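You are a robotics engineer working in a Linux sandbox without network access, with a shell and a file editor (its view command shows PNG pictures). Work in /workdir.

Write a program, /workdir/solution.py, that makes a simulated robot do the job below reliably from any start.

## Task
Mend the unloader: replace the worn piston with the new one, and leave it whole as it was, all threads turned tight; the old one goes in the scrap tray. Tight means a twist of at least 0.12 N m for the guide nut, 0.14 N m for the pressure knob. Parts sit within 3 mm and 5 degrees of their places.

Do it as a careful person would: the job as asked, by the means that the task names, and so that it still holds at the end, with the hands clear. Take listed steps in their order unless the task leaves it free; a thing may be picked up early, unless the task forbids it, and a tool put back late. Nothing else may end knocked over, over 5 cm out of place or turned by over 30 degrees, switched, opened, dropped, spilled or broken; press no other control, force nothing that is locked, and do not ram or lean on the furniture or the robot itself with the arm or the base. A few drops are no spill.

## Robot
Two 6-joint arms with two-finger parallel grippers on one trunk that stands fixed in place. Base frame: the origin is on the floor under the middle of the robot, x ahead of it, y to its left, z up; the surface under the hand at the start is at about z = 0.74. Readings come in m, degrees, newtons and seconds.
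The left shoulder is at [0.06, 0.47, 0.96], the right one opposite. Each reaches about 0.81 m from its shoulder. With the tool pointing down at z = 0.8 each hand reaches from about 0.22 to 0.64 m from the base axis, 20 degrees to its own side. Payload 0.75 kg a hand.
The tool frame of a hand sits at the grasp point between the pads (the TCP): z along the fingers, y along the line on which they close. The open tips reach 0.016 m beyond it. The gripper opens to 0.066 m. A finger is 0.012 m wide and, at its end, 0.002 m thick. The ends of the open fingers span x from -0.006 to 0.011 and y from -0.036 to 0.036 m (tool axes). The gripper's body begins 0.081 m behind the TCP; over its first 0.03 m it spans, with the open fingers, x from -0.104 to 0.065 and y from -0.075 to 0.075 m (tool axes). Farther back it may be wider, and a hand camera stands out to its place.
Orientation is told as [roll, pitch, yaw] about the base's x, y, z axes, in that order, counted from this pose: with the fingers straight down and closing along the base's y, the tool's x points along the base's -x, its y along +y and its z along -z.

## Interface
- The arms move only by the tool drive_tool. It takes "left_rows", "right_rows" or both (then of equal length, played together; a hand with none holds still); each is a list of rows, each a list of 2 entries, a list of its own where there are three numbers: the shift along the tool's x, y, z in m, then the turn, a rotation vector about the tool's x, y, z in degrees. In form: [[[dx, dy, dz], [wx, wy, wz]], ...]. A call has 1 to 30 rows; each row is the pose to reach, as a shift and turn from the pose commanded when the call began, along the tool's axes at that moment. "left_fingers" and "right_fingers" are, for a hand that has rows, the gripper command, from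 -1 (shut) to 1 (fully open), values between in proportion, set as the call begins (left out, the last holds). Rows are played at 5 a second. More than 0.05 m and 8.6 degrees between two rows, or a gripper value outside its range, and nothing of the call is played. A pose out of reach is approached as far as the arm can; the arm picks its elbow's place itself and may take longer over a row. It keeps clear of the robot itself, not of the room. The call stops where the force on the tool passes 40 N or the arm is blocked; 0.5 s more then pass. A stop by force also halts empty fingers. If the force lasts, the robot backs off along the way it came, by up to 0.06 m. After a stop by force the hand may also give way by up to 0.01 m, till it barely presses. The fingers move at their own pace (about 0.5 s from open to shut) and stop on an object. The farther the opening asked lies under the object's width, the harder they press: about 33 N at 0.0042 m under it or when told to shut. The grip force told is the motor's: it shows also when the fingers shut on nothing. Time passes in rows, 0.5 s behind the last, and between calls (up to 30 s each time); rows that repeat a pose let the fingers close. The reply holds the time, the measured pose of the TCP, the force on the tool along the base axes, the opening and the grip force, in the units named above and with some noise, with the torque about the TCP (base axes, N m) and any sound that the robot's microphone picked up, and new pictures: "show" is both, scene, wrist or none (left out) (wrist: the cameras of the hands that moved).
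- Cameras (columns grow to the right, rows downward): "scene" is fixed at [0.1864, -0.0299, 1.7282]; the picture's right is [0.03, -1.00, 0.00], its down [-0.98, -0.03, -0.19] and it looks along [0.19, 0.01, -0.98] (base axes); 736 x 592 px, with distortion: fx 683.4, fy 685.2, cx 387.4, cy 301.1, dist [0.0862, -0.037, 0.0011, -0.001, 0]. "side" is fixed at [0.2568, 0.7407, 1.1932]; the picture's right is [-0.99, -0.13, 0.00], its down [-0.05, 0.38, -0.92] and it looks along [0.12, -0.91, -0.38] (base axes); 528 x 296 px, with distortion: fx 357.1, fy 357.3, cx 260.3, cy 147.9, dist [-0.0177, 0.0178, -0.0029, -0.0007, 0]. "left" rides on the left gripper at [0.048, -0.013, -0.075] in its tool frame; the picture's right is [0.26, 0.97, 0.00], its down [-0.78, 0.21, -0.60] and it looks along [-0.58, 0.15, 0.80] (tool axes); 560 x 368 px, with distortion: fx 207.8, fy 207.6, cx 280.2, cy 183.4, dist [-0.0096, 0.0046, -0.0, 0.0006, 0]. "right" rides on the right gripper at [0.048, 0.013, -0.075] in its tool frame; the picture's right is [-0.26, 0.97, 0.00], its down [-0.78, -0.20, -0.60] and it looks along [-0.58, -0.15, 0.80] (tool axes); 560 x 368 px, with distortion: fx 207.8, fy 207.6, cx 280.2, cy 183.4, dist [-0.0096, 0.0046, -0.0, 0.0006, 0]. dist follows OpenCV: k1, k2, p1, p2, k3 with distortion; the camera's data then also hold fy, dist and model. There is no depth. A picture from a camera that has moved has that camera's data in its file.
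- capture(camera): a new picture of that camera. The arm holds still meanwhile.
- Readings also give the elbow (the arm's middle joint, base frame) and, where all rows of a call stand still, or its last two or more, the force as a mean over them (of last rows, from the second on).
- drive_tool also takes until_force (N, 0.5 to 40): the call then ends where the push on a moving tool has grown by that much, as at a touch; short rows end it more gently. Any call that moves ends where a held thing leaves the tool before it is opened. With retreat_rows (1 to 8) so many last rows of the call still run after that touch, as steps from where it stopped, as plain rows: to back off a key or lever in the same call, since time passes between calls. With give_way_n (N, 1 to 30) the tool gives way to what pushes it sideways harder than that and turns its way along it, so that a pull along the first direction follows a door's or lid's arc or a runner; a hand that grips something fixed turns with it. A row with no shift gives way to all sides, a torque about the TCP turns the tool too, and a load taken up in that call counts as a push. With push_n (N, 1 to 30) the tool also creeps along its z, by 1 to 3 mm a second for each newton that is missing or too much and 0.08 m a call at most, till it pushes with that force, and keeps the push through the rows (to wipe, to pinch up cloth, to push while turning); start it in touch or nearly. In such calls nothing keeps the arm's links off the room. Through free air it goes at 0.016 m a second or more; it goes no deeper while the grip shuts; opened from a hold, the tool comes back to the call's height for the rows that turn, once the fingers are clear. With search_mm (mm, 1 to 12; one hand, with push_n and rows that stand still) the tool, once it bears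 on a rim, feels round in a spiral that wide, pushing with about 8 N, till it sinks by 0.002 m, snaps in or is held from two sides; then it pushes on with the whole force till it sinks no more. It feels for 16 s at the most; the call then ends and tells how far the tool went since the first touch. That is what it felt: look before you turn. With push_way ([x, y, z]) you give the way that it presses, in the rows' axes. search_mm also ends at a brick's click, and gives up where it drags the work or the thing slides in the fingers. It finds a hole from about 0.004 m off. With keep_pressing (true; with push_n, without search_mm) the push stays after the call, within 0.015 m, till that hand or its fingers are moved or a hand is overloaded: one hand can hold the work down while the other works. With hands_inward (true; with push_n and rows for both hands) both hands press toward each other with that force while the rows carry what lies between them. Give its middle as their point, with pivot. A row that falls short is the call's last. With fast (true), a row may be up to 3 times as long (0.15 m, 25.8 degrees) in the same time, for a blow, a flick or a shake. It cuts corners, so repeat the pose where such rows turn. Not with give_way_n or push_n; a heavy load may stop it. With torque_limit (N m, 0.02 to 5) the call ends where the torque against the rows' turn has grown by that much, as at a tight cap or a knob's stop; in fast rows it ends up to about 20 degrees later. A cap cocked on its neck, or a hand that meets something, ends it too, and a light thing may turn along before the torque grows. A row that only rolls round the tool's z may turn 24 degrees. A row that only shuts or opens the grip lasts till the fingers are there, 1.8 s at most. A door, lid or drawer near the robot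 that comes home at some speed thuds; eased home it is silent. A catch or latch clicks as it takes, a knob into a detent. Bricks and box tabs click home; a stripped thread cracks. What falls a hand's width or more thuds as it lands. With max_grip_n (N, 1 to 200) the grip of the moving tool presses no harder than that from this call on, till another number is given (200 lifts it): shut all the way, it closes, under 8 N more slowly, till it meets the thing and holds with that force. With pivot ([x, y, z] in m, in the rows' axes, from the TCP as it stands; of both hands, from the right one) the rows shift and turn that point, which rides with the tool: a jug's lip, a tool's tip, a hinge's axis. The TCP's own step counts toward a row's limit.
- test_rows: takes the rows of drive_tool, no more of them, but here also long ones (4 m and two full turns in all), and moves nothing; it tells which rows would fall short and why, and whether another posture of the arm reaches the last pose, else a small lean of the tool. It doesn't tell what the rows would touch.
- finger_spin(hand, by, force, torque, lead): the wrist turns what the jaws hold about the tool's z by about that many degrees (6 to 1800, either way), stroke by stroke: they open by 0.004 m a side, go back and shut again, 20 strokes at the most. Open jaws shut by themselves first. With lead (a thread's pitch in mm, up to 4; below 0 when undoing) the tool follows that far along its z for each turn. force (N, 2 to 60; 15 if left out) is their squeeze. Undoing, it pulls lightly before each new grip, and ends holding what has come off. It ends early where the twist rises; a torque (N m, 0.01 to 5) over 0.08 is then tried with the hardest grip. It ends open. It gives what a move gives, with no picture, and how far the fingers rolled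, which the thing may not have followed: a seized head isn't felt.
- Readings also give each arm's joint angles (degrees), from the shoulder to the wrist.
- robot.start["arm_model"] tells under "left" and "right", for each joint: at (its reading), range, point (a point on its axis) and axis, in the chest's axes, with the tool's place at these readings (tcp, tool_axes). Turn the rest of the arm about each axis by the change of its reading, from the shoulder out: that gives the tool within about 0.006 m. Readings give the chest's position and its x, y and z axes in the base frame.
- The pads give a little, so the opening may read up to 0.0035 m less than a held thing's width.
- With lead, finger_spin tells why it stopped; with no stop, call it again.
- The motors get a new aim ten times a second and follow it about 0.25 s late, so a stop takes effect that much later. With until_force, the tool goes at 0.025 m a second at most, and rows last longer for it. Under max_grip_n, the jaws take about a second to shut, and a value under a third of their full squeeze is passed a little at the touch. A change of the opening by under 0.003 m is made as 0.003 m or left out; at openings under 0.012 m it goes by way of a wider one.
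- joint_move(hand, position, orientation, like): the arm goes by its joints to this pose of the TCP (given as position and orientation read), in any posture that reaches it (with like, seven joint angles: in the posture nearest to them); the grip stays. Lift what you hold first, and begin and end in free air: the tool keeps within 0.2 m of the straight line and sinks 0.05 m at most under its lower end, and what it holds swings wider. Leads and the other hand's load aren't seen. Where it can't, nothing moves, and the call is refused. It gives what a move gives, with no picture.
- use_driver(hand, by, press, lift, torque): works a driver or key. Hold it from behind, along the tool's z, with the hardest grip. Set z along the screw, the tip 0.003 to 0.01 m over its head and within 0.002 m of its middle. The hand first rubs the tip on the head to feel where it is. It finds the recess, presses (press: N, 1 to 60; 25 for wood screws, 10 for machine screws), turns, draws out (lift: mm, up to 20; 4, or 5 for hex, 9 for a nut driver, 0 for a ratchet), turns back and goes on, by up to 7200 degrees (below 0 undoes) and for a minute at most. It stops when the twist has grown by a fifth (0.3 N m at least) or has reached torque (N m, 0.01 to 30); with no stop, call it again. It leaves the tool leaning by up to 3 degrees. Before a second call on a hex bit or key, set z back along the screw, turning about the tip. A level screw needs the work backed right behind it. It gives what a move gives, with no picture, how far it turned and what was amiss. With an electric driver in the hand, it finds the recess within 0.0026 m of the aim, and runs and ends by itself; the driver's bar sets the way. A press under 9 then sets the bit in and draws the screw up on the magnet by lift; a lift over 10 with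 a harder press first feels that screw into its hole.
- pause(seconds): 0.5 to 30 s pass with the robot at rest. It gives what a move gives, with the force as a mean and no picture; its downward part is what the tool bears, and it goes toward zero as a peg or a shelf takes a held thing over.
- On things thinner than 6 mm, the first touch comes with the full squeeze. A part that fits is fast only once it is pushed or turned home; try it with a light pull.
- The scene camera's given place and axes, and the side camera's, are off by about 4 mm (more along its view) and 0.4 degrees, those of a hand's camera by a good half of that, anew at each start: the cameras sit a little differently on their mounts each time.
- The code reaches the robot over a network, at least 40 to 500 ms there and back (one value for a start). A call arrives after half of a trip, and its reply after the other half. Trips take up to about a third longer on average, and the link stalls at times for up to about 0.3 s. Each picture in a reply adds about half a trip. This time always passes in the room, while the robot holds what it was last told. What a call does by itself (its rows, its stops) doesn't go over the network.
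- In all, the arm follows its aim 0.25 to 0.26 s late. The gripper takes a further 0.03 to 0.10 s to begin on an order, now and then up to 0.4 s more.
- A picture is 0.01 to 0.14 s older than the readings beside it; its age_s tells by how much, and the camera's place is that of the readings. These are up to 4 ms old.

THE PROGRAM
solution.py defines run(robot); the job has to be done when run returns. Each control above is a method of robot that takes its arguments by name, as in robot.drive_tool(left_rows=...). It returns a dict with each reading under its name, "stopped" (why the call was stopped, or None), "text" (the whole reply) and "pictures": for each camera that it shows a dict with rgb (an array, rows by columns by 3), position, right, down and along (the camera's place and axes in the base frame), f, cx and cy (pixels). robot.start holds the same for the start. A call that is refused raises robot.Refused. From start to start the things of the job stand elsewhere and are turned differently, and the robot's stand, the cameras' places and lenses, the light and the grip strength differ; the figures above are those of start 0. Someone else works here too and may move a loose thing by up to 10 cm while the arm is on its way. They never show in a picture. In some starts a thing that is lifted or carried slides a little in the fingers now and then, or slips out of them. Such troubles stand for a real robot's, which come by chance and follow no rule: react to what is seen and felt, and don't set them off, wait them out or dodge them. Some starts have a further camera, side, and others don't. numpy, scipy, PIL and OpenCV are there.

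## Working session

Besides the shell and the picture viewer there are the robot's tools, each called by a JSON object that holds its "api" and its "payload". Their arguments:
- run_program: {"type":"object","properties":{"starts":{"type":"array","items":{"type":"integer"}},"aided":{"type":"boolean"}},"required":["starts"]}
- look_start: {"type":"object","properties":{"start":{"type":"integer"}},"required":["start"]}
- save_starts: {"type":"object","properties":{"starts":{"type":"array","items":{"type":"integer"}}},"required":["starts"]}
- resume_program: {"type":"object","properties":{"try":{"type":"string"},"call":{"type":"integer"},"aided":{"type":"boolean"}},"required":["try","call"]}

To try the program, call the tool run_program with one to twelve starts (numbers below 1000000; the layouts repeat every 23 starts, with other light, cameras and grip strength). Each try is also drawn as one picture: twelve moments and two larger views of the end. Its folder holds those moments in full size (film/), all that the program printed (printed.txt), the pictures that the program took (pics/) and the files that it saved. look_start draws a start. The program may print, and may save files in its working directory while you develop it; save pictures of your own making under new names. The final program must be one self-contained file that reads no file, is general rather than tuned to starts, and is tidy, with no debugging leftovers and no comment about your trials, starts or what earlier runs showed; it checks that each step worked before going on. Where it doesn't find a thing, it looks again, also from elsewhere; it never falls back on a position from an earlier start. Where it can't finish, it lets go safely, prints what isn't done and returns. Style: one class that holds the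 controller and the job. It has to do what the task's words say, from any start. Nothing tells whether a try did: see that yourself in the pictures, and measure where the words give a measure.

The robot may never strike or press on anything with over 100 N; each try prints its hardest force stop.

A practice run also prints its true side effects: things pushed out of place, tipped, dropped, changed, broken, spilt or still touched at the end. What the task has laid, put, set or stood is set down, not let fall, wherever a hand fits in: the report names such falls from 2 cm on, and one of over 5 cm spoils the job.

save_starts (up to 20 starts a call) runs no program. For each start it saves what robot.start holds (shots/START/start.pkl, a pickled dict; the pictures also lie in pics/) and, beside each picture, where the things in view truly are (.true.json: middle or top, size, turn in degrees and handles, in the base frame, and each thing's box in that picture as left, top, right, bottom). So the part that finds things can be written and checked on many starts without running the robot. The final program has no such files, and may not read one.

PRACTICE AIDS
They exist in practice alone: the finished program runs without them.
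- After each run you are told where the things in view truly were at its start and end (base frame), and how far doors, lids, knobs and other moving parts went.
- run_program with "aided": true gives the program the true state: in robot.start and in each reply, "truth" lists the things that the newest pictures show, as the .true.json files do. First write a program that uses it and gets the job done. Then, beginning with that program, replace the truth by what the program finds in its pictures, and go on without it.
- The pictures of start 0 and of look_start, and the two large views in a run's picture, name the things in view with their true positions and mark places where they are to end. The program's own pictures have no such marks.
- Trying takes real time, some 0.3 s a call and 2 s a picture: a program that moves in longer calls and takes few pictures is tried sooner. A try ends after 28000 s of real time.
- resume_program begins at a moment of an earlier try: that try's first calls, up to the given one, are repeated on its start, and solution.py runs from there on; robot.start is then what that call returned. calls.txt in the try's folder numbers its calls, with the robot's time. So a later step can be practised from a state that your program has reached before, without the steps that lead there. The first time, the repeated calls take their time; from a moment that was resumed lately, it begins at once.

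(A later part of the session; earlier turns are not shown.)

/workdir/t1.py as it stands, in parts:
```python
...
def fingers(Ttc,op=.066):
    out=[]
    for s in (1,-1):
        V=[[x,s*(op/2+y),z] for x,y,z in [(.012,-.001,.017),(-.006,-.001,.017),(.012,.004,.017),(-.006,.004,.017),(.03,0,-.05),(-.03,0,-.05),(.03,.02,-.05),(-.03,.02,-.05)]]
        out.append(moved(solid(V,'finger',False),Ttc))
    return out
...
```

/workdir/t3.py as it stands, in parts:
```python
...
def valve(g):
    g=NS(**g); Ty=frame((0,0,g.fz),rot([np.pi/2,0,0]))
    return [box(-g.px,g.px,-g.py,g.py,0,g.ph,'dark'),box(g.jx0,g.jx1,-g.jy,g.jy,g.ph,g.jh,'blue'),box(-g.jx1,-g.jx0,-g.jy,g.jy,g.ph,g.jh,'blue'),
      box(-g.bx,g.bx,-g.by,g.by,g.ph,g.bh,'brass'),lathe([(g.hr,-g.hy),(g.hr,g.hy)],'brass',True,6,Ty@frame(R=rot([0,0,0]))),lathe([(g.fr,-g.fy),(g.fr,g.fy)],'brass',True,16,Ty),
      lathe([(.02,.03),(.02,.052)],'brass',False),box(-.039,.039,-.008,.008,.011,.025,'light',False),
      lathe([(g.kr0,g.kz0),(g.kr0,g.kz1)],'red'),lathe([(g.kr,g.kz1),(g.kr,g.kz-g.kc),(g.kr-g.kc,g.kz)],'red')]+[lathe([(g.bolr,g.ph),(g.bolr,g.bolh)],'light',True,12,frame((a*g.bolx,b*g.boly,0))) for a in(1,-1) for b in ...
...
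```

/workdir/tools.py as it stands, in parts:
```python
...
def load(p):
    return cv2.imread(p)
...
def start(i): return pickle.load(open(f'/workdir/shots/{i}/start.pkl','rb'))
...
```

```bash
cd /workdir; cat > core.py <<'E'
from types import SimpleNamespace as Record

import cv2
import numpy as np
from scipy.ndimage import gaussian_filter1d, map_coordinates
from scipy.spatial import ConvexHull
from scipy.spatial.transform import Rotation

inv, norm = np.linalg.inv, np.linalg.norm
MM, DEG = 0.001, np.pi / 180
HANDS = ("left", "right")
TABLE = 0.74
DOWN = np.diag([-1.0, 1.0, -1.0])
JOINTS = [0, 1, 3, 4, 5, 6]


def spin(vector):
    return cv2.Rodrigues(np.asarray(vector, float))[0]


def frame(place=(0, 0, 0), axes=np.eye(3)):
    pose = np.eye(4)
    pose[:3, :3], pose[:3, 3] = axes, place
    return pose


def nudge(x):
    return frame(x[:3], spin(x[3:6]))


def carry(pose, points):
    return np.asarray(points) @ pose[:3, :3].T + pose[:3, 3]


def gap(goal, pose):
    turn = Rotation.from_matrix(goal[:3, :3] @ pose[:3, :3].T).as_rotvec()
    return np.r_[goal[:3, 3] - pose[:3, 3], turn]


def shifted(pose, step):
    return frame(pose[:3, 3] + step[:3], pose[:3, :3] if len(step) == 3 else spin(step[3:]) @ pose[:3, :3])


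def squared(axes):
    u, _, v = np.linalg.svd(np.array(axes, float).T)
    return u @ v


def pointing(place, yaw, lean=0.0):
    return frame(place, spin([0, 0, yaw]) @ spin([0, -lean, 0]) @ DOWN)


def solid(corners, tone, edged=True):
    corners = np.asarray(corners, float)
    hull = ConvexHull(corners)
    planes, face = np.unique(np.round(hull.equations, 7) + 0.0, axis=0, return_inverse=True)
    edges = [(tri[k - 1], tri[k - 2], face[i], face[near[k]])
             for i, (tri, near) in enumerate(zip(hull.simplices, hull.neighbors))
             for k in range(3) if near[k] > i and face[i] != face[near[k]]]
    return Record(corners=corners, planes=planes, edges=np.array(edges), tone=tone, edged=edged)


def block(xs, ys, zs, tone, edged=True):
    return solid([[x * MM, y * MM, z * MM] for x in xs for y in ys for z in zs], tone, edged)


def lathe(profile, tone, edged=True, sides=32, pose=np.eye(4)):
    a = np.arange(sides) * 2 * np.pi / sides
    rings = [np.c_[r * np.cos(a), r * np.sin(a), np.full(sides, z)] for r, z in profile]
    return solid(carry(pose, np.concatenate(rings) * MM), tone, edged)


def placed(solids, pose, edged=True):
    out = []
    for s in solids:
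        normals = s.planes[:, :3] @ pose[:3, :3].T
        out.append(Record(corners=carry(pose, s.corners), planes=np.c_[normals, s.planes[:, 3] - normals @ pose[:3, 3]],
                          edges=s.edges, tone=s.tone, edged=s.edged and edged))
    return out


PORTS = frame((0, 0, 26), spin([np.pi / 2, 0, 0]))
PORTS[:3, 3] *= MM
VALVE = [block((-52, 52), (-65, 65), (0, 8), "dark"),
         block((19.5, 32.8), (-29.8, 29.8), (8, 33.7), "blue"),
         block((-32.8, -19.5), (-29.8, 29.8), (8, 33.7), "blue"),
         block((-19.4, 19.4), (-22.2, 22.2), (8, 39.3), "brass"),
         lathe([(12.4, -33.3), (12.4, 33.3)], "brass", True, 6, PORTS),
         lathe([(7.5, -47.4), (7.5, 47.4)], "brass", True, 16, PORTS),
         lathe([(20, 30), (20, 52)], "brass", False),
         block((-39, 39), (-8, 8), (13, 29), "light", False)]
VALVE += [lathe([(7.2, 8), (7.2, 13.9)], "light", True, 12, frame((x * MM, y * MM, 0)))
          for x in (-40.8, 40.8) for y in (-53.8, 53.8)]
KNOB = [lathe([(19.9, 0), (19.9, 26)], "red"), lathe([(20.6, 26), (20.6, 61.7), (16.3, 66)], "red")]
EDGE_BIAS = {"dark": -0.45, "blue": -0.5, "brass": -0.1, "red": 0.1, "light": -1.05}


def finger_solids(opening, tone, margin=0.0, length=20):
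    out = []
    for side in (1, -1):
        rings = []
        for z in (16.3 + margin, -length):
            t = (16.3 - z) / 36.3
            xs = (8.7 + 7.3 * t + margin, -1.1 - 12.7 * t - margin)
            ys = (3.4 * t - margin, 1.8 + 15.7 * t + margin)
            rings += [[x * MM, side * (opening / 2 + y * MM) - 0.5 * MM, z * MM] for x in xs for y in ys]
        out.append(solid(rings, tone, margin == 0))
    return out


def make_view(picture):
    rgb = picture["rgb"].astype(np.float32)
    light = rgb.mean(2)
    plain = (light > 50) & (light < 240) & (np.ptp(rgb, axis=2) < 0.3 * light)
    colour = rgb / np.median(rgb[plain] / light[plain][:, None], 0) / np.median(light[plain])
    r, g, b = np.moveaxis(colour, 2, 0)
    grey = colour.mean(2)
    tones = {"dark": -grey, "tip": -grey, "light": grey, "blue": 2 * (b - r), "brass": 1.5 * (g - b),
             "red": 1.5 * (r - 2 * g + b).clip(0)}
    lens = np.array([[picture["f"], 0, picture["cx"]], [0, picture.get("fy", picture["f"]), picture["cy"]], [0, 0, 1]])
    pose = frame(picture["position"], squared([picture["right"], picture["down"], picture["along"]]))
    return Record(pose=pose, lens=lens, dist=np.array(picture.get("dist", [0] * 5), float), rgb=picture["rgb"],
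                  colour=colour, tones=tones, cover=[])


def project(view, points):
    x, y = (points[:, :2] / np.maximum(points[:, 2:], 1e-4)).T
    k1, k2, p1, p2, k3 = view.dist
    q = np.minimum(x * x + y * y, 4)
    s = 1 + q * (k1 + q * (k2 + q * k3))
    bent = np.c_[x * s + 2 * p1 * x * y + p2 * (q + 2 * x * x), y * s + p1 * (q + 2 * y * y) + 2 * p2 * x * y]
    return bent * np.diag(view.lens)[:2] + view.lens[:2, 2]


def rays(view, pixels):
    flat = cv2.undistortPoints(np.asarray(pixels, float).reshape(-1, 1, 2), view.lens, view.dist)[:, 0]
    return np.c_[flat, np.ones(len(flat))]


def first_hit(solids, ways):
    nearest, which = np.full(len(ways), np.inf), np.full(len(ways), -1)
    for i, s in enumerate(solids):
        slope = ways @ s.planes[:, :3].T
        slope[np.abs(slope) < 1e-12] = 1e-12
        reach = -s.planes[:, 3] / slope
        enter, leave = np.where(slope < 0, reach, 0).max(1), np.where(slope > 0, reach, np.inf).min(1)
        hit = (enter < leave) & (enter < nearest)
        nearest[hit], which[hit] = enter[hit], i
    return which


def outline(view, solids, spacing=2.0):
    parts = [np.zeros((0, 8))]
    for i, s in enumerate(solids):
        if not s.edged or s.corners[:, 2].min() < 0.005:
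            continue
        front = s.planes[:, 3] > 0
        rim = s.edges[front[s.edges[:, 2]] != front[s.edges[:, 3]]]
        a, b = s.corners[rim[:, 0]], s.corners[rim[:, 1]]
        length = norm(project(view, a) - project(view, b), axis=1).clip(1e-6, 900)
        run = np.cumsum(length)
        stops = np.arange(spacing / 2, length.sum(), spacing)
        k = np.searchsorted(run, stops).clip(0, len(run) - 1)
        points = b[k] + (a[k] - b[k]) * ((run[k] - stops) / length[k])[:, None]
        pixels = project(view, points)
        normal = (project(view, points + 1e-3 * (b[k] - a[k])) - pixels)[:, ::-1] * [1, -1]
        normal /= norm(normal, axis=1)[:, None] + 1e-15
        normal *= np.sign(np.sum(normal * (pixels - project(view, s.corners.mean(0)[None])), 1))[:, None]
        parts.append(np.c_[np.full(len(k), i), points, pixels, normal])
    found = np.concatenate(parts)
    found = found[((found[:, 4:6] > 3) & (found[:, 4:6] < np.array(view.rgb.shape[1::-1]) - 4)).all(1)]
    tones = np.array([s.tone for s in solids] + ["table"])
    own = tones[found[:, 0].astype(int)]
    if len(found):
        inside, outside = (first_hit(solids, rays(view, found[:, 4:6] + d * found[:, 6:8])) for d in (-1.5, 2.0))
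        clear = ((inside == found[:, 0]) & (tones[outside] != own) & (tones[outside] != "finger")
                 & ((own != "dark") | (outside < 0)))
        found, own = found[clear], own[clear]
    return Record(points=found[:, 1:4], pixels=found[:, 4:6], normals=found[:, 6:8], tones=own)


def seek_edges(view, rim, reach):
    steps = np.arange(-reach - 2, reach + 2.01, 0.5)
    track = rim.pixels[:, None] + steps[None, :, None] * rim.normals[:, None]
    profile = np.zeros(track.shape[:2])
    for tone in set(rim.tones):
        own = rim.tones == tone
        profile[own] = map_coordinates(view.tones[tone], [track[own][..., 1], track[own][..., 0]], order=1, mode="nearest")
    fall = -2 * gaussian_filter1d(profile, 1.4, axis=1, order=1, mode="nearest")
    inner = fall[:, 4:-4]
    peak = (inner >= fall[:, 3:-5]) & (inner >= fall[:, 5:-3])
    merit = (np.minimum(inner, 0.08) + 0.2 * inner) * np.exp(-0.5 * (steps[4:-4] / reach) ** 2)
    k = np.where(peak, merit, -1).argmax(1) + 4
    row = np.arange(len(k))
    a, b, c = fall[row, k - 1], fall[row, k], fall[row, k + 1]
    offset = steps[k] + np.clip(0.25 * (a - c) / np.minimum(a - 2 * b + c, -1e-9), -0.5, 0.5)
    bias = np.array([EDGE_BIAS.get(tone, 0.0) for tone in rim.tones])
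    return offset - bias, peak[row, k - 4] * np.clip((b - 0.015) / 0.05, 0, 1)


def fit(views, model, pose, spread, reaches=(6, 4, 2.5, 2), start=np.zeros(6)):
    """pose @ nudge(x)"""
    prior, x = np.diag(1 / np.square(spread)), np.array(start, float)
    for reach in reaches:
        seen = []
        for view in views:
            to_camera = inv(view.pose) @ pose @ nudge(x)
            rim = outline(view, placed(model, to_camera) + view.cover)
            if len(rim.points):
                offset, weight = seek_edges(view, rim, reach)
                seen.append((view, rim, carry(inv(to_camera), rim.points), offset, weight))
        if not seen:
            return Record(pose=pose, x=x, count=0, share=0.0, information=prior, seen=[])

        def misses(x):
            return np.concatenate([
                np.sum((project(view, carry(inv(view.pose) @ pose @ nudge(x), points)) - rim.pixels) * rim.normals, 1) - offset
                for view, rim, points, offset, _ in seen])

        trust = np.concatenate([s[4] for s in seen])
        for _ in range(4):
            miss = misses(x)
            slope = np.stack([(misses(x + 1e-6 * e) - miss) / 1e-6 for e in np.eye(6)], 1)
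            weight = trust / (1 + (3 * miss / reach) ** 2) ** 2
            information = slope.T @ (slope * weight[:, None]) + prior
            x = x - np.linalg.solve(information, slope.T @ (weight * miss) + prior @ x)
    good = (np.abs(misses(x)) < 1) & (trust > 0.3)
    return Record(pose=pose @ nudge(x), x=x, count=int(good.sum()), share=good.mean(), information=information, seen=seen, good=good)


def best_shifts(view, model, pose, motions, count, apart):
    """motions: n x 4 x 4 in camera frame"""
    rim = outline(view, placed(model, inv(view.pose) @ pose) + view.cover, 3.0)
    score = np.zeros(len(motions))
    height, width = view.rgb.shape[:2]
    for tone in set(rim.tones):
        own = rim.tones == tone
        down, across = np.gradient(cv2.GaussianBlur(view.tones[tone], (0, 0), 1.8))
        points = np.einsum("kij,nj->kni", motions[:, :3, :3], rim.points[own]) + motions[:, None, :3, 3]
        u, v = project(view, points.reshape(-1, 3)).round().astype(int).T.reshape(2, len(motions), -1)
        x, y = u.clip(0, width - 1), v.clip(0, height - 1)
        fall = -(across[y, x] * rim.normals[own, 0] + down[y, x] * rim.normals[own, 1])
        fall /= np.hypot(across[y, x], down[y, x]) + 0.02
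        score += (np.sign(fall) * fall ** 2 * (x == u) * (y == v)).sum(1)
    centre = carry(inv(view.pose), pose[:3, 3])
    where = project(view, motions[:, :3, :3] @ centre + motions[:, :3, 3])
    best = []
    for _ in range(count):
        k = score.argmax()
        best.append(view.pose @ motions[k] @ inv(view.pose) @ pose)
        score[norm(where - where[k], axis=1) < apart] = -np.inf
    return best


def pans(span, step):
    grid = np.arange(-span, span + 1e-9, step)
    return np.array([frame(axes=spin([a, b, 0])) for a in grid for b in grid])


# error vector: joint zeros 0:6, camera mount 6:12, base 12:18, sag 18:21
ERROR_SPREAD = np.r_[[0.8 * DEG] * 3, [2.5 * DEG] * 3, [2.5 * MM] * 3, [0.25 * DEG] * 3,
                     [10 * MM] * 2, 3 * MM, [0.3 * DEG] * 2, 1 * DEG, [0.4 * DEG] * 3]


def make_arm(start, hand):
    model = start["arm_model"][hand]
    chest = frame(start["chest position"], squared(start["chest axes"]))
    axes = np.array(model["axis"])[JOINTS] @ chest[:3, :3].T
    return Record(zero=np.radians(model["at"])[JOINTS], limits=np.radians(model["range"])[JOINTS],
                  points=carry(chest, model["point"])[JOINTS], axes=axes / norm(axes, axis=1)[:, None],
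                  tool=chest @ frame(model["tcp"], squared(model["tool_axes"])),
                  error=np.zeros(len(ERROR_SPREAD)), slack=np.zeros(6), sightings=[], mount=None, fingers=None)


def chain(arm, angles):
    pose, points, axes = np.eye(4), [], []
    for point, axis, turn in zip(arm.points, arm.axes, angles - arm.zero):
        points.append(carry(pose, point))
        axes.append(pose[:3, :3] @ axis)
        rotation = spin(axis * turn)
        pose = pose @ frame(point - rotation @ point, rotation)
    pose = pose @ arm.tool
    axes = np.array(axes)
    return pose, np.r_[np.cross(axes, pose[:3, 3] - points).T, axes.T]


def true_chain(arm, angles, error=None):
    error = arm.error if error is None else error
    lever = chain(arm, angles)[1][2]
    bent = angles + error[:6]
    bent[[1, 2, 4]] += error[18:21] * lever[[1, 2, 4]] / [0.55, 0.3, 0.2]
    pose, slope = chain(arm, bent)
    base = frame(arm.points[1]) @ nudge(error[12:18]) @ frame(-arm.points[1])
    return base @ pose, slope


def solve(arm, goal, angles, kinematics=true_chain):
    angles = angles.copy()
    low, high = (arm.limits + np.array([[3, -3], [3, -3], [6, -3], [3, -3], [3, -3], [3, -3]]) * DEG).T
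    for _ in range(40):
        pose, slope = kinematics(arm, angles)
        miss = gap(goal, pose)
        if np.abs(miss).max() < 2e-6:
            break
        step = np.linalg.solve(slope.T @ slope + 1e-6 * np.eye(6), slope.T @ miss)
        angles = np.clip(angles + step / max(1, np.abs(step).max() / 0.3), low, high)
    return angles, np.abs(miss).max() < 1e-4


def camera_pose(arm, angles, error=None):
    error = arm.error if error is None else error
    return true_chain(arm, angles, error)[0] @ nudge(error[6:12]) @ arm.mount


def recalibrate(arm, valve):
    def misses(error):
        out = [error / ERROR_SPREAD]
        if arm.fingers:
            out.append(arm.fingers[1] @ (error[6:12] - arm.fingers[0]))
        for angles, seen, weight in arm.sightings:
            miss = weight @ gap(inv(seen) @ inv(camera_pose(arm, angles, error)) @ valve, np.eye(4))
            out.append(miss / (1 + miss @ miss / 30) ** 0.25)
        return np.concatenate(out)

    for _ in range(4):
        miss = misses(arm.error)
        slope = np.stack([(misses(arm.error + 1e-3 * e) - miss) / 1e-3 for e in np.diag(ERROR_SPREAD)], 1)
        arm.error = arm.error - ERROR_SPREAD * np.linalg.lstsq(slope, miss, rcond=None)[0]


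def whitener(covariance):
    return inv(np.linalg.cholesky(covariance))


class Base:
    def __init__(self, robot):
        self.robot, self.now = robot, robot.start
        self.arms = {hand: make_arm(robot.start, hand) for hand in HANDS}
        for hand, arm in self.arms.items():
            arm.mount = inv(self.reading(hand)) @ make_view(robot.start["pictures"][hand]).pose

    def call(self, name, **arguments):
        reply = getattr(self.robot, name)(**arguments)
        if "left_position" in reply:
            self.now = reply
        return reply

    def reading(self, hand):
        axes = Rotation.from_euler("xyz", self.now[hand + "_orientation"], degrees=True).as_matrix()
        return frame(self.now[hand + "_position"], axes @ DOWN)

    def angles(self, hand):
        told = np.radians(self.now[hand + "_joint angles"])[JOINTS]
        pose, slope = chain(self.arms[hand], told)
        weight = np.r_[[1 / (0.1 * MM)] * 3, [1 / (0.05 * DEG)] * 3]
        rows = np.r_[slope * weight[:, None], np.eye(6) / (0.06 * DEG)]
        return told + np.linalg.lstsq(rows, np.r_[gap(self.reading(hand), pose) * weight, np.zeros(6)], rcond=None)[0]

    def pose(self, hand):
        return true_chain(self.arms[hand], self.angles(hand))[0]

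    def band(self, hand, angles):
        lever = abs(chain(self.arms[hand], angles)[1][2, 1])
        return np.array([0.15, 0.15 + 1.3 * lever, 0.45, 0.22, 0.22, 0.15]) * DEG

    def play(self, hand, poses, grip=None, push=0.0, **options):
        arm, before = self.arms[hand], self.angles(hand)
        origin = chain(arm, before + arm.slack)[0]
        angles, slack, rows = before, arm.slack, []
        for pose in poses:
            target = solve(arm, pose, angles)[0]
            band = self.band(hand, target)
            slack = np.clip(slack + (target - angles) / (0.12 * DEG) * band, -band, band)
            angles = target
            step = gap(inv(origin) @ chain(arm, angles + slack)[0], np.eye(4))
            rows.append([step[:3].tolist(), np.degrees(step[3:]).tolist()])
        if grip is not None:
            options[hand + "_fingers"] = float(np.clip(grip / 0.033 - 1, -1, 1))
        reply = self.call("drive_tool", **{hand + "_rows": rows}, **options)
        arm.slack = slack + angles - self.angles(hand)
        arm.slack = np.clip(arm.slack, -band, band)
        return reply

    def line(self, start, goal, pace=0.03, turn=7 * DEG):
        way = gap(goal, start)
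        count = max(norm(way[:3]) / pace, norm(way[3:]) / turn)
        if count <= 1:
            return [goal]
        count = int(np.ceil(count)) + 1
        parts = np.r_[0.5, np.ones(count - 2), 0.5].cumsum() / (count - 1)
        return [shifted(start, way * part) for part in parts]

    def move(self, hand, goal, pace=0.03, **options):
        poses = self.line(self.pose(hand), goal, pace)
        for k in range(0, len(poses), 30):
            reply = self.play(hand, poses[k:k + 30], **options)
        return reply

    def settle(self, hand, goal, within=0.6 * MM, tries=8):
        for k in range(tries):
            miss = gap(goal, self.pose(hand))
            if norm(miss[:2]) < within and abs(miss[2]) < 2 * within and norm(miss[3:]) < within * 15:
                break
            self.move(hand, goal)
        return k

    def look(self, camera):
        picture = self.call("capture", camera=camera)["pictures"][camera]
        return self.view_of(camera, picture)

    def view_of(self, camera, picture):
        view = make_view(picture)
        if camera in HANDS:
            arm = self.arms[camera]
            view.angles = solve(arm, view.pose @ inv(arm.mount), self.angles(camera), chain)[0]
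            view.pose = camera_pose(arm, view.angles)
            view.tool = true_chain(arm, view.angles)[0]
            view.opening = self.now[camera + "_opening"]
            view.cover = placed(finger_solids(view.opening, "finger", 1.2, 50), inv(view.pose) @ view.tool)
        return view

    def calibrate_mount(self, hand, view):
        arm = self.arms[hand]
        view = Record(**{**vars(view), "pose": arm.mount, "cover": []})
        model = finger_solids(view.opening, "tip", 0, 14)
        grid = np.arange(-8, 8.1, 0.5) * MM
        slides = np.array([frame((a, b, 0)) for a in grid for b in grid])
        fits = [fit([view], model, np.eye(4), ERROR_SPREAD[6:12], start=gap(guess, np.eye(4)))
                for guess in best_shifts(view, model, np.eye(4), slides, 2, 4)]
        found = max(fits, key=lambda f: f.count)
        arm.fingers = (-found.x, whitener(inv(found.information) + np.diag(np.square([0.3 * MM] * 3 + [0.2 * DEG] * 3))))
        recalibrate(arm, np.eye(4))
        return found

    def calibrate(self, hand, view, model):
        arm = self.arms[hand]
        span = 0.16 if not arm.sightings else 0.06
        guesses = best_shifts(view, model, self.valve, pans(span, 0.008), 2, 6)
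        found = max((fit([view], model, guess, [0.02] * 3 + [0.1] * 3) for guess in guesses), key=lambda f: f.count)
        if found.count > 80 and found.share > 0.6:
            noise = inv(found.information) + np.diag(np.square([0.3 * MM] * 3 + [0.15 * DEG] * 3))
            arm.sightings.append((view.angles, inv(view.pose) @ found.pose, whitener(noise)))
            recalibrate(arm, self.valve)
        return found
E
cat > dev.py <<'E'
import sys, pickle, os, time
import numpy as np, cv2
from core import *
np.set_printoptions(precision=2,suppress=True,linewidth=200)
class Dev(Base):
    def __init__(s,robot,state=None):
        s.f=open('dev.txt','w',buffering=1); s.n=0; s.calls=[]; s.np=0
        if state:
            d=pickle.load(open(state,'rb')); s.__dict__.update(d); s.robot=robot; s.now=robot.start
        else: super().__init__(robot)
    def log(s,*a): print(f'[{s.n} {s.now["time"]:.0f}s]',*a,file=s.f)
    def call(s,name,**k):
        r=super().call(name,**k); s.n+=1
        if 'truth' in r and r['truth']: s.truth=r['truth']
        extra=[l for l in r['text'].split('\n') if not l.startswith(('left_','right_','time','chest','taken','left joints','right joints'))]
        if extra: s.log(name,{a:b for a,b in k.items() if 'rows' not in a},'>>',' | '.join(extra))
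        return r
    def save(s,name):
        pickle.dump({k:v for k,v in s.__dict__.items() if k not in('robot','f','now','calls')},open(f'state_{name}.pkl','wb')); s.log('saved',name)
    def where(s,h,tag=''):
        T=s.pose(h); z=T[:3,2]
        s.log(tag,'tcp',(T[:3,3]-s.valve[:3,3])*1000,'tilt',np.degrees(z[:2]),'yaw %.0f'%np.degrees(np.arctan2(-T[0,1],T[1,1])),'open %.1f'%(s.now[h+'_opening']*1000),'grip',s.now[h+'_grip_force'],'F',s.now[h+'_wrist_force'],'M',s.now[h+'_wrist_torque'],'elbow %.0f'%s.now[h+'_joint angles'][3])
    def things(s,*names):
        for t in s.truth:
            if 'centre' in t and t['name'] not in ('brush strip','leaflet','scrap tray','piston collar'): s.log('   ',t['name'],(np.array(t['centre'])-s.valve[:3,3])*1000,t['size'],'yaw',t['yaw'],'tilt',t['tilt'],t['foot_top_z'])
    def draw(s,found,name,z=3):
        k=0
        for i,(view,rim,pts,off,w) in enumerate(found.seen):
            im=cv2.resize(view.rgb[...,::-1],None,fx=z,fy=z,interpolation=cv2.INTER_CUBIC)
            for p,ok in zip(project(view,carry(inv(view.pose)@found.pose,pts)),found.good[k:]):
                cv2.circle(im,tuple(((p+.5)*z-.5).round().astype(int)),1,(0,255,0) if ok else (0,0,255),-1)
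            k+=len(pts); cv2.imwrite(f'{name}_{i}.jpg',im)
E
cat > solution.py <<'E'
import sys; sys.path.insert(0,'/workdir')
from dev import *
def run(robot):
    s=Dev(robot)
    k=np.array([t for t in robot.start['truth'] if t['name']=='pressure knob'][0]['centre']); k[2]=TABLE
    s.valve=frame(k); h='right' if k[1]<0 else 'left'; sg=1 if h=='right' else -1
    for hh in HANDS:
        f=s.calibrate_mount(hh,s.view_of(hh,robot.start['pictures'][hh])); s.log(hh,f.x*1000,f.count,f.share)
    s.move('left',pointing([.25,.35,1.0],0)); s.move('right',pointing([.25,-.35,1.0],0))
    M=VALVE+placed(KNOB,frame((0,0,.052)))
    for yaw,back,z,lean in ((40,.06,.18,0),(90,.05,.16,5),(0,.05,.16,5),(45,.08,.12,10),(45,0.0,.15,0)):
        a=np.radians(yaw*sg); G=pointing(k+[-back*np.cos(a),-back*np.sin(a),z],a,lean*DEG)
        s.move(h,G); n=s.settle(h,G,2*MM); f=s.calibrate(h,s.look(h),M); s.log('cal',n,f.count,round(f.share,2),gap(f.pose,s.valve)*([1000]*3+[57.3]*3))
    e=s.arms[h].error; s.log(np.degrees(e[:6]),e[6:9]*1000,e[12:15]*1000,np.degrees(e[15:]))
    G=pointing(k+[0,0,.15],45*DEG*sg); s.log(s.settle(h,G)); s.where(h)
    G=pointing(k+[0,0,.10],45*DEG*sg); s.move(h,G,0.01); s.where(h)
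    for i in range(4): s.move(h,G); s.where(h)
    s.look(h); s.save('a')
    for i in range(6):
        r=s.call('finger_spin',hand=h,by=-360,force=20,lead=-2.0); s.where(h); s.look(h); s.look('side'); s.things(); s.log(r['text'])
        if s.now[h+'_opening']<0.043: break
    s.save('b')
E
```

```text
(no output)
```

{"api": "run_program", "payload": {"starts": [0], "aided": true}}

```text
start 0: the program ran to its end; ended at 357 s after 43 calls; force stops 0; side effects: none; picture: runs/006_start0/film.png
truly, at the start (base frame, m): new piston middle [0.332, -0.15, 0.772], turned -164.0 degrees; pressure knob middle [0.44, -0.07, 0.825], turned -90.0 degrees; scrap tray top [0.385, 0.146, 0.744], turned -81.0 degrees; scrap tray middle [0.385, 0.146, 0.753], turned -81.0 degrees; piston collar middle [0.38, -0.235, 0.747], turned -90.0 degrees; brush strip middle [0.41, -0.412, 0.758], turned 0.0 degrees; brush strip middle [0.41, -0.462, 0.758], turned 0.0 degrees; brush strip middle [0.41, -0.512, 0.758], turned 0.0 degrees; leaflet middle [0.699, -0.127, 0.873], turned -98.0 degrees; brush strip middle [0.41, -0.562, 0.758], turned 0.0 degrees
truly, at the end (base frame, m): new piston middle [0.332, -0.15, 0.772], turned -164.0 degrees; pressure knob middle [0.44, -0.07, 0.828], turned 129.0 degrees; scrap tray top [0.385, 0.146, 0.744], turned -81.0 degrees; piston collar middle [0.38, -0.235, 0.747], turned -90.0 degrees; scrap tray middle [0.385, 0.146, 0.753], turned -81.0 degrees; leaflet middle [0.699, -0.127, 0.873], turned -98.0 degrees; brush strip middle [0.41, -0.412, 0.758], turned 0.0 degrees; brush strip middle [0.41, -0.462, 0.758], turned 0.0 degrees; brush strip middle [0.41, -0.512, 0.758], turned 0.0 degrees
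```

```bash
cd /workdir; cat runs/006_start0/dev.txt | grep -v '^left_\|^right_\|^chest\|^time'| cut -c1-400
```

```text
[0 0s] left [ 4.47 -1.16 -4.16  0.67 -0.18  0.  ] 167 0.6185185185185185
[0 0s] right [ 3.61  0.74 -2.43  0.33  0.9  -0.31] 134 0.5075757575757576
[6 10s] cal 2 409 0.91 [  1.35 -11.27  -1.75  -2.56   0.02   0.47]
[8 12s] cal 0 493 0.9 [ 0.71 -8.76 -1.38 -1.1  -0.19  0.47]
[10 16s] cal 0 486 0.9 [ 1.69 -3.84 -0.3  -0.8  -0.26  0.25]
[12 19s] cal 0 405 0.86 [ 0.02 -0.4  -1.   -0.16  0.07 -0.03]
[14 21s] cal 0 533 0.91 [-0.23  0.43 -0.91  0.08 -0.3   0.09]
[14 21s] [-0.03 -0.08 -0.25  1.44 -1.44  0.11] [-3.79 -0.96  2.41] [-2.5  -3.52  0.24] [ 0.23  0.17 -0.02 -0.19 -0.08  0.2 ]
[22 28s] 7
[22 28s]  tcp [  0.2   -0.04 148.22] tilt [-0.19 -0.15] yaw 45 open 66.0 grip 0.1 F [-10.5, -11.6, -1.0] M [0.15, -0.13, -0.06] elbow 50
[23 30s]  tcp [-0.41 -0.69 98.36] tilt [-0.24 -0.51] yaw 45 open 66.0 grip 0.0 F [2.9, 0.9, 4.0] M [-0.1, 0.19, -0.03] elbow 55
[24 31s]  tcp [-1.23 -0.62 94.39] tilt [-0.21 -0.34] yaw 45 open 66.0 grip 0.0 F [5.7, 6.3, -3.2] M [0.12, -0.17, 0.02] elbow 56
[25 32s]  tcp [-0.2   0.67 99.65] tilt [-0.15  0.14] yaw 45 open 66.0 grip 0.1 F [-0.3, 0.0, -5.2] M [0.11, -0.2, -0.01] elbow 55
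[26 32s]  tcp [  0.78   0.35 101.25] tilt [0.2  0.08] yaw 45 open 66.0 grip 0.0 F [9.0, 8.9, -3.2] M [0.03, 0.09, -0.01] elbow 55
[27 33s]  tcp [  0.91   0.37 100.85] tilt [0.26 0.14] yaw 45 open 66.0 grip 0.1 F [8.0, 8.1, -0.3] M [-0.06, 0.02, 0.0] elbow 55
[28 33s] saved a
[29 110s] finger_spin {'hand': 'right', 'by': -360, 'force': 20, 'lead': -2.0} >> fingers rolled: -303.0 | strokes: 5
[29 110s]  tcp [ 2.2   1.18 98.65] tilt [0.87 1.02] yaw -165 open 66.0 grip 0.0 F [1.3, 1.3, 0.3] M [0.04, 0.03, 0.02] elbow 57
[31 110s]     new piston [-108.  -80.   32.] [0.017, 0.017, 0.064] yaw -164.0 tilt 0 [0.74, 0.804]
[31 110s]     pressure knob [ 0.  0. 86.] [0.041, 0.041, 0.066] yaw -148.0 tilt 0 [0.793, 0.859]
[31 110s] time: 110.3
fingers rolled: -303.0
strokes: 5
[32 173s] finger_spin {'hand': 'right', 'by': -360, 'force': 20, 'lead': -2.0} >> fingers rolled: -77.0 | strokes: 3
[32 173s]  tcp [ 2.93  0.95 76.54] tilt [1.24 0.31] yaw -165 open 66.0 grip 0.1 F [-2.8, -3.8, 0.6] M [0.14, -0.14, 0.0] elbow 57
[34 173s]     new piston [-108.  -80.   32.] [0.017, 0.017, 0.064] yaw -164.0 tilt 0 [0.74, 0.804]
[34 173s]     pressure knob [ 0.  0. 87.] [0.041, 0.041, 0.066] yaw -66.0 tilt 0 [0.794, 0.86]
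[34 173s] time: 173.4
fingers rolled: -77.0
strokes: 3
[35 250s] finger_spin {'hand': 'right', 'by': -360, 'force': 20, 'lead': -2.0} >> fingers rolled: -167.0 | strokes: 4
[35 250s]  tcp [ 1.83  1.26 61.59] tilt [ 1.01 -0.3 ] yaw -167 open 66.0 grip 0.0 F [0.2, 0.2, -1.3] M [-0.03, 0.01, 0.03] elbow 57
[37 250s]     new piston [-108.  -80.   32.] [0.017, 0.017, 0.064] yaw -164.0 tilt 0 [0.74, 0.804]
[37 250s]     pressure knob [ 0.  0. 87.] [0.041, 0.041, 0.066] yaw 99.0 tilt 0 [0.794, 0.86]
[37 250s] time: 249.6
fingers rolled: -167.0
strokes: 4
[38 321s] finger_spin {'hand': 'right', 'by': -360, 'force': 20, 'lead': -2.0} >> fingers rolled: -23.0 | strokes: 3
[38 321s]  tcp [ 4.05  0.83 51.35] tilt [1.3  0.28] yaw -146 open 66.0 grip 0.1 F [-2.2, -3.0, 1.8] M [0.08, -0.11, 0.01] elbow 58
[40 321s]     new piston [-108.  -80.   32.] [0.017, 0.017, 0.064] yaw -164.0 tilt 0 [0.74, 0.804]
[40 321s]     pressure knob [ 0.  0. 88.] [0.041, 0.041, 0.066] yaw 129.0 tilt 0 [0.795, 0.861]
[40 321s] time: 321.4
fingers rolled: -23.0
strokes: 3
[41 357s] finger_spin {'hand': 'right', 'by': -360, 'force': 20, 'lead': -2.0} >> fingers rolled: 0.0 | strokes: 0 | stopped: the grip shut on nothing
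[41 357s]  tcp [ 2.63 -1.86 55.26] tilt [ 1.38 -0.45] yaw 135 open 38.6 grip 19.7 F [-3.1, -3.5, 3.5] M [0.13, -0.13, 0.02] elbow 58
[43 357s]     new piston [-108.  -80.   32.] [0.017, 0.017, 0.064] yaw -164.0 tilt 0 [0.74, 0.804]
[43 357s]     pressure knob [ 0.  0. 88.] [0.041, 0.041, 0.066] yaw 129.0 tilt 0 [0.795, 0.861]
[43 357s] time: 356.8
fingers rolled: 0.0
strokes: 0
stopped: the grip shut on nothing
[43 357s] saved b
```

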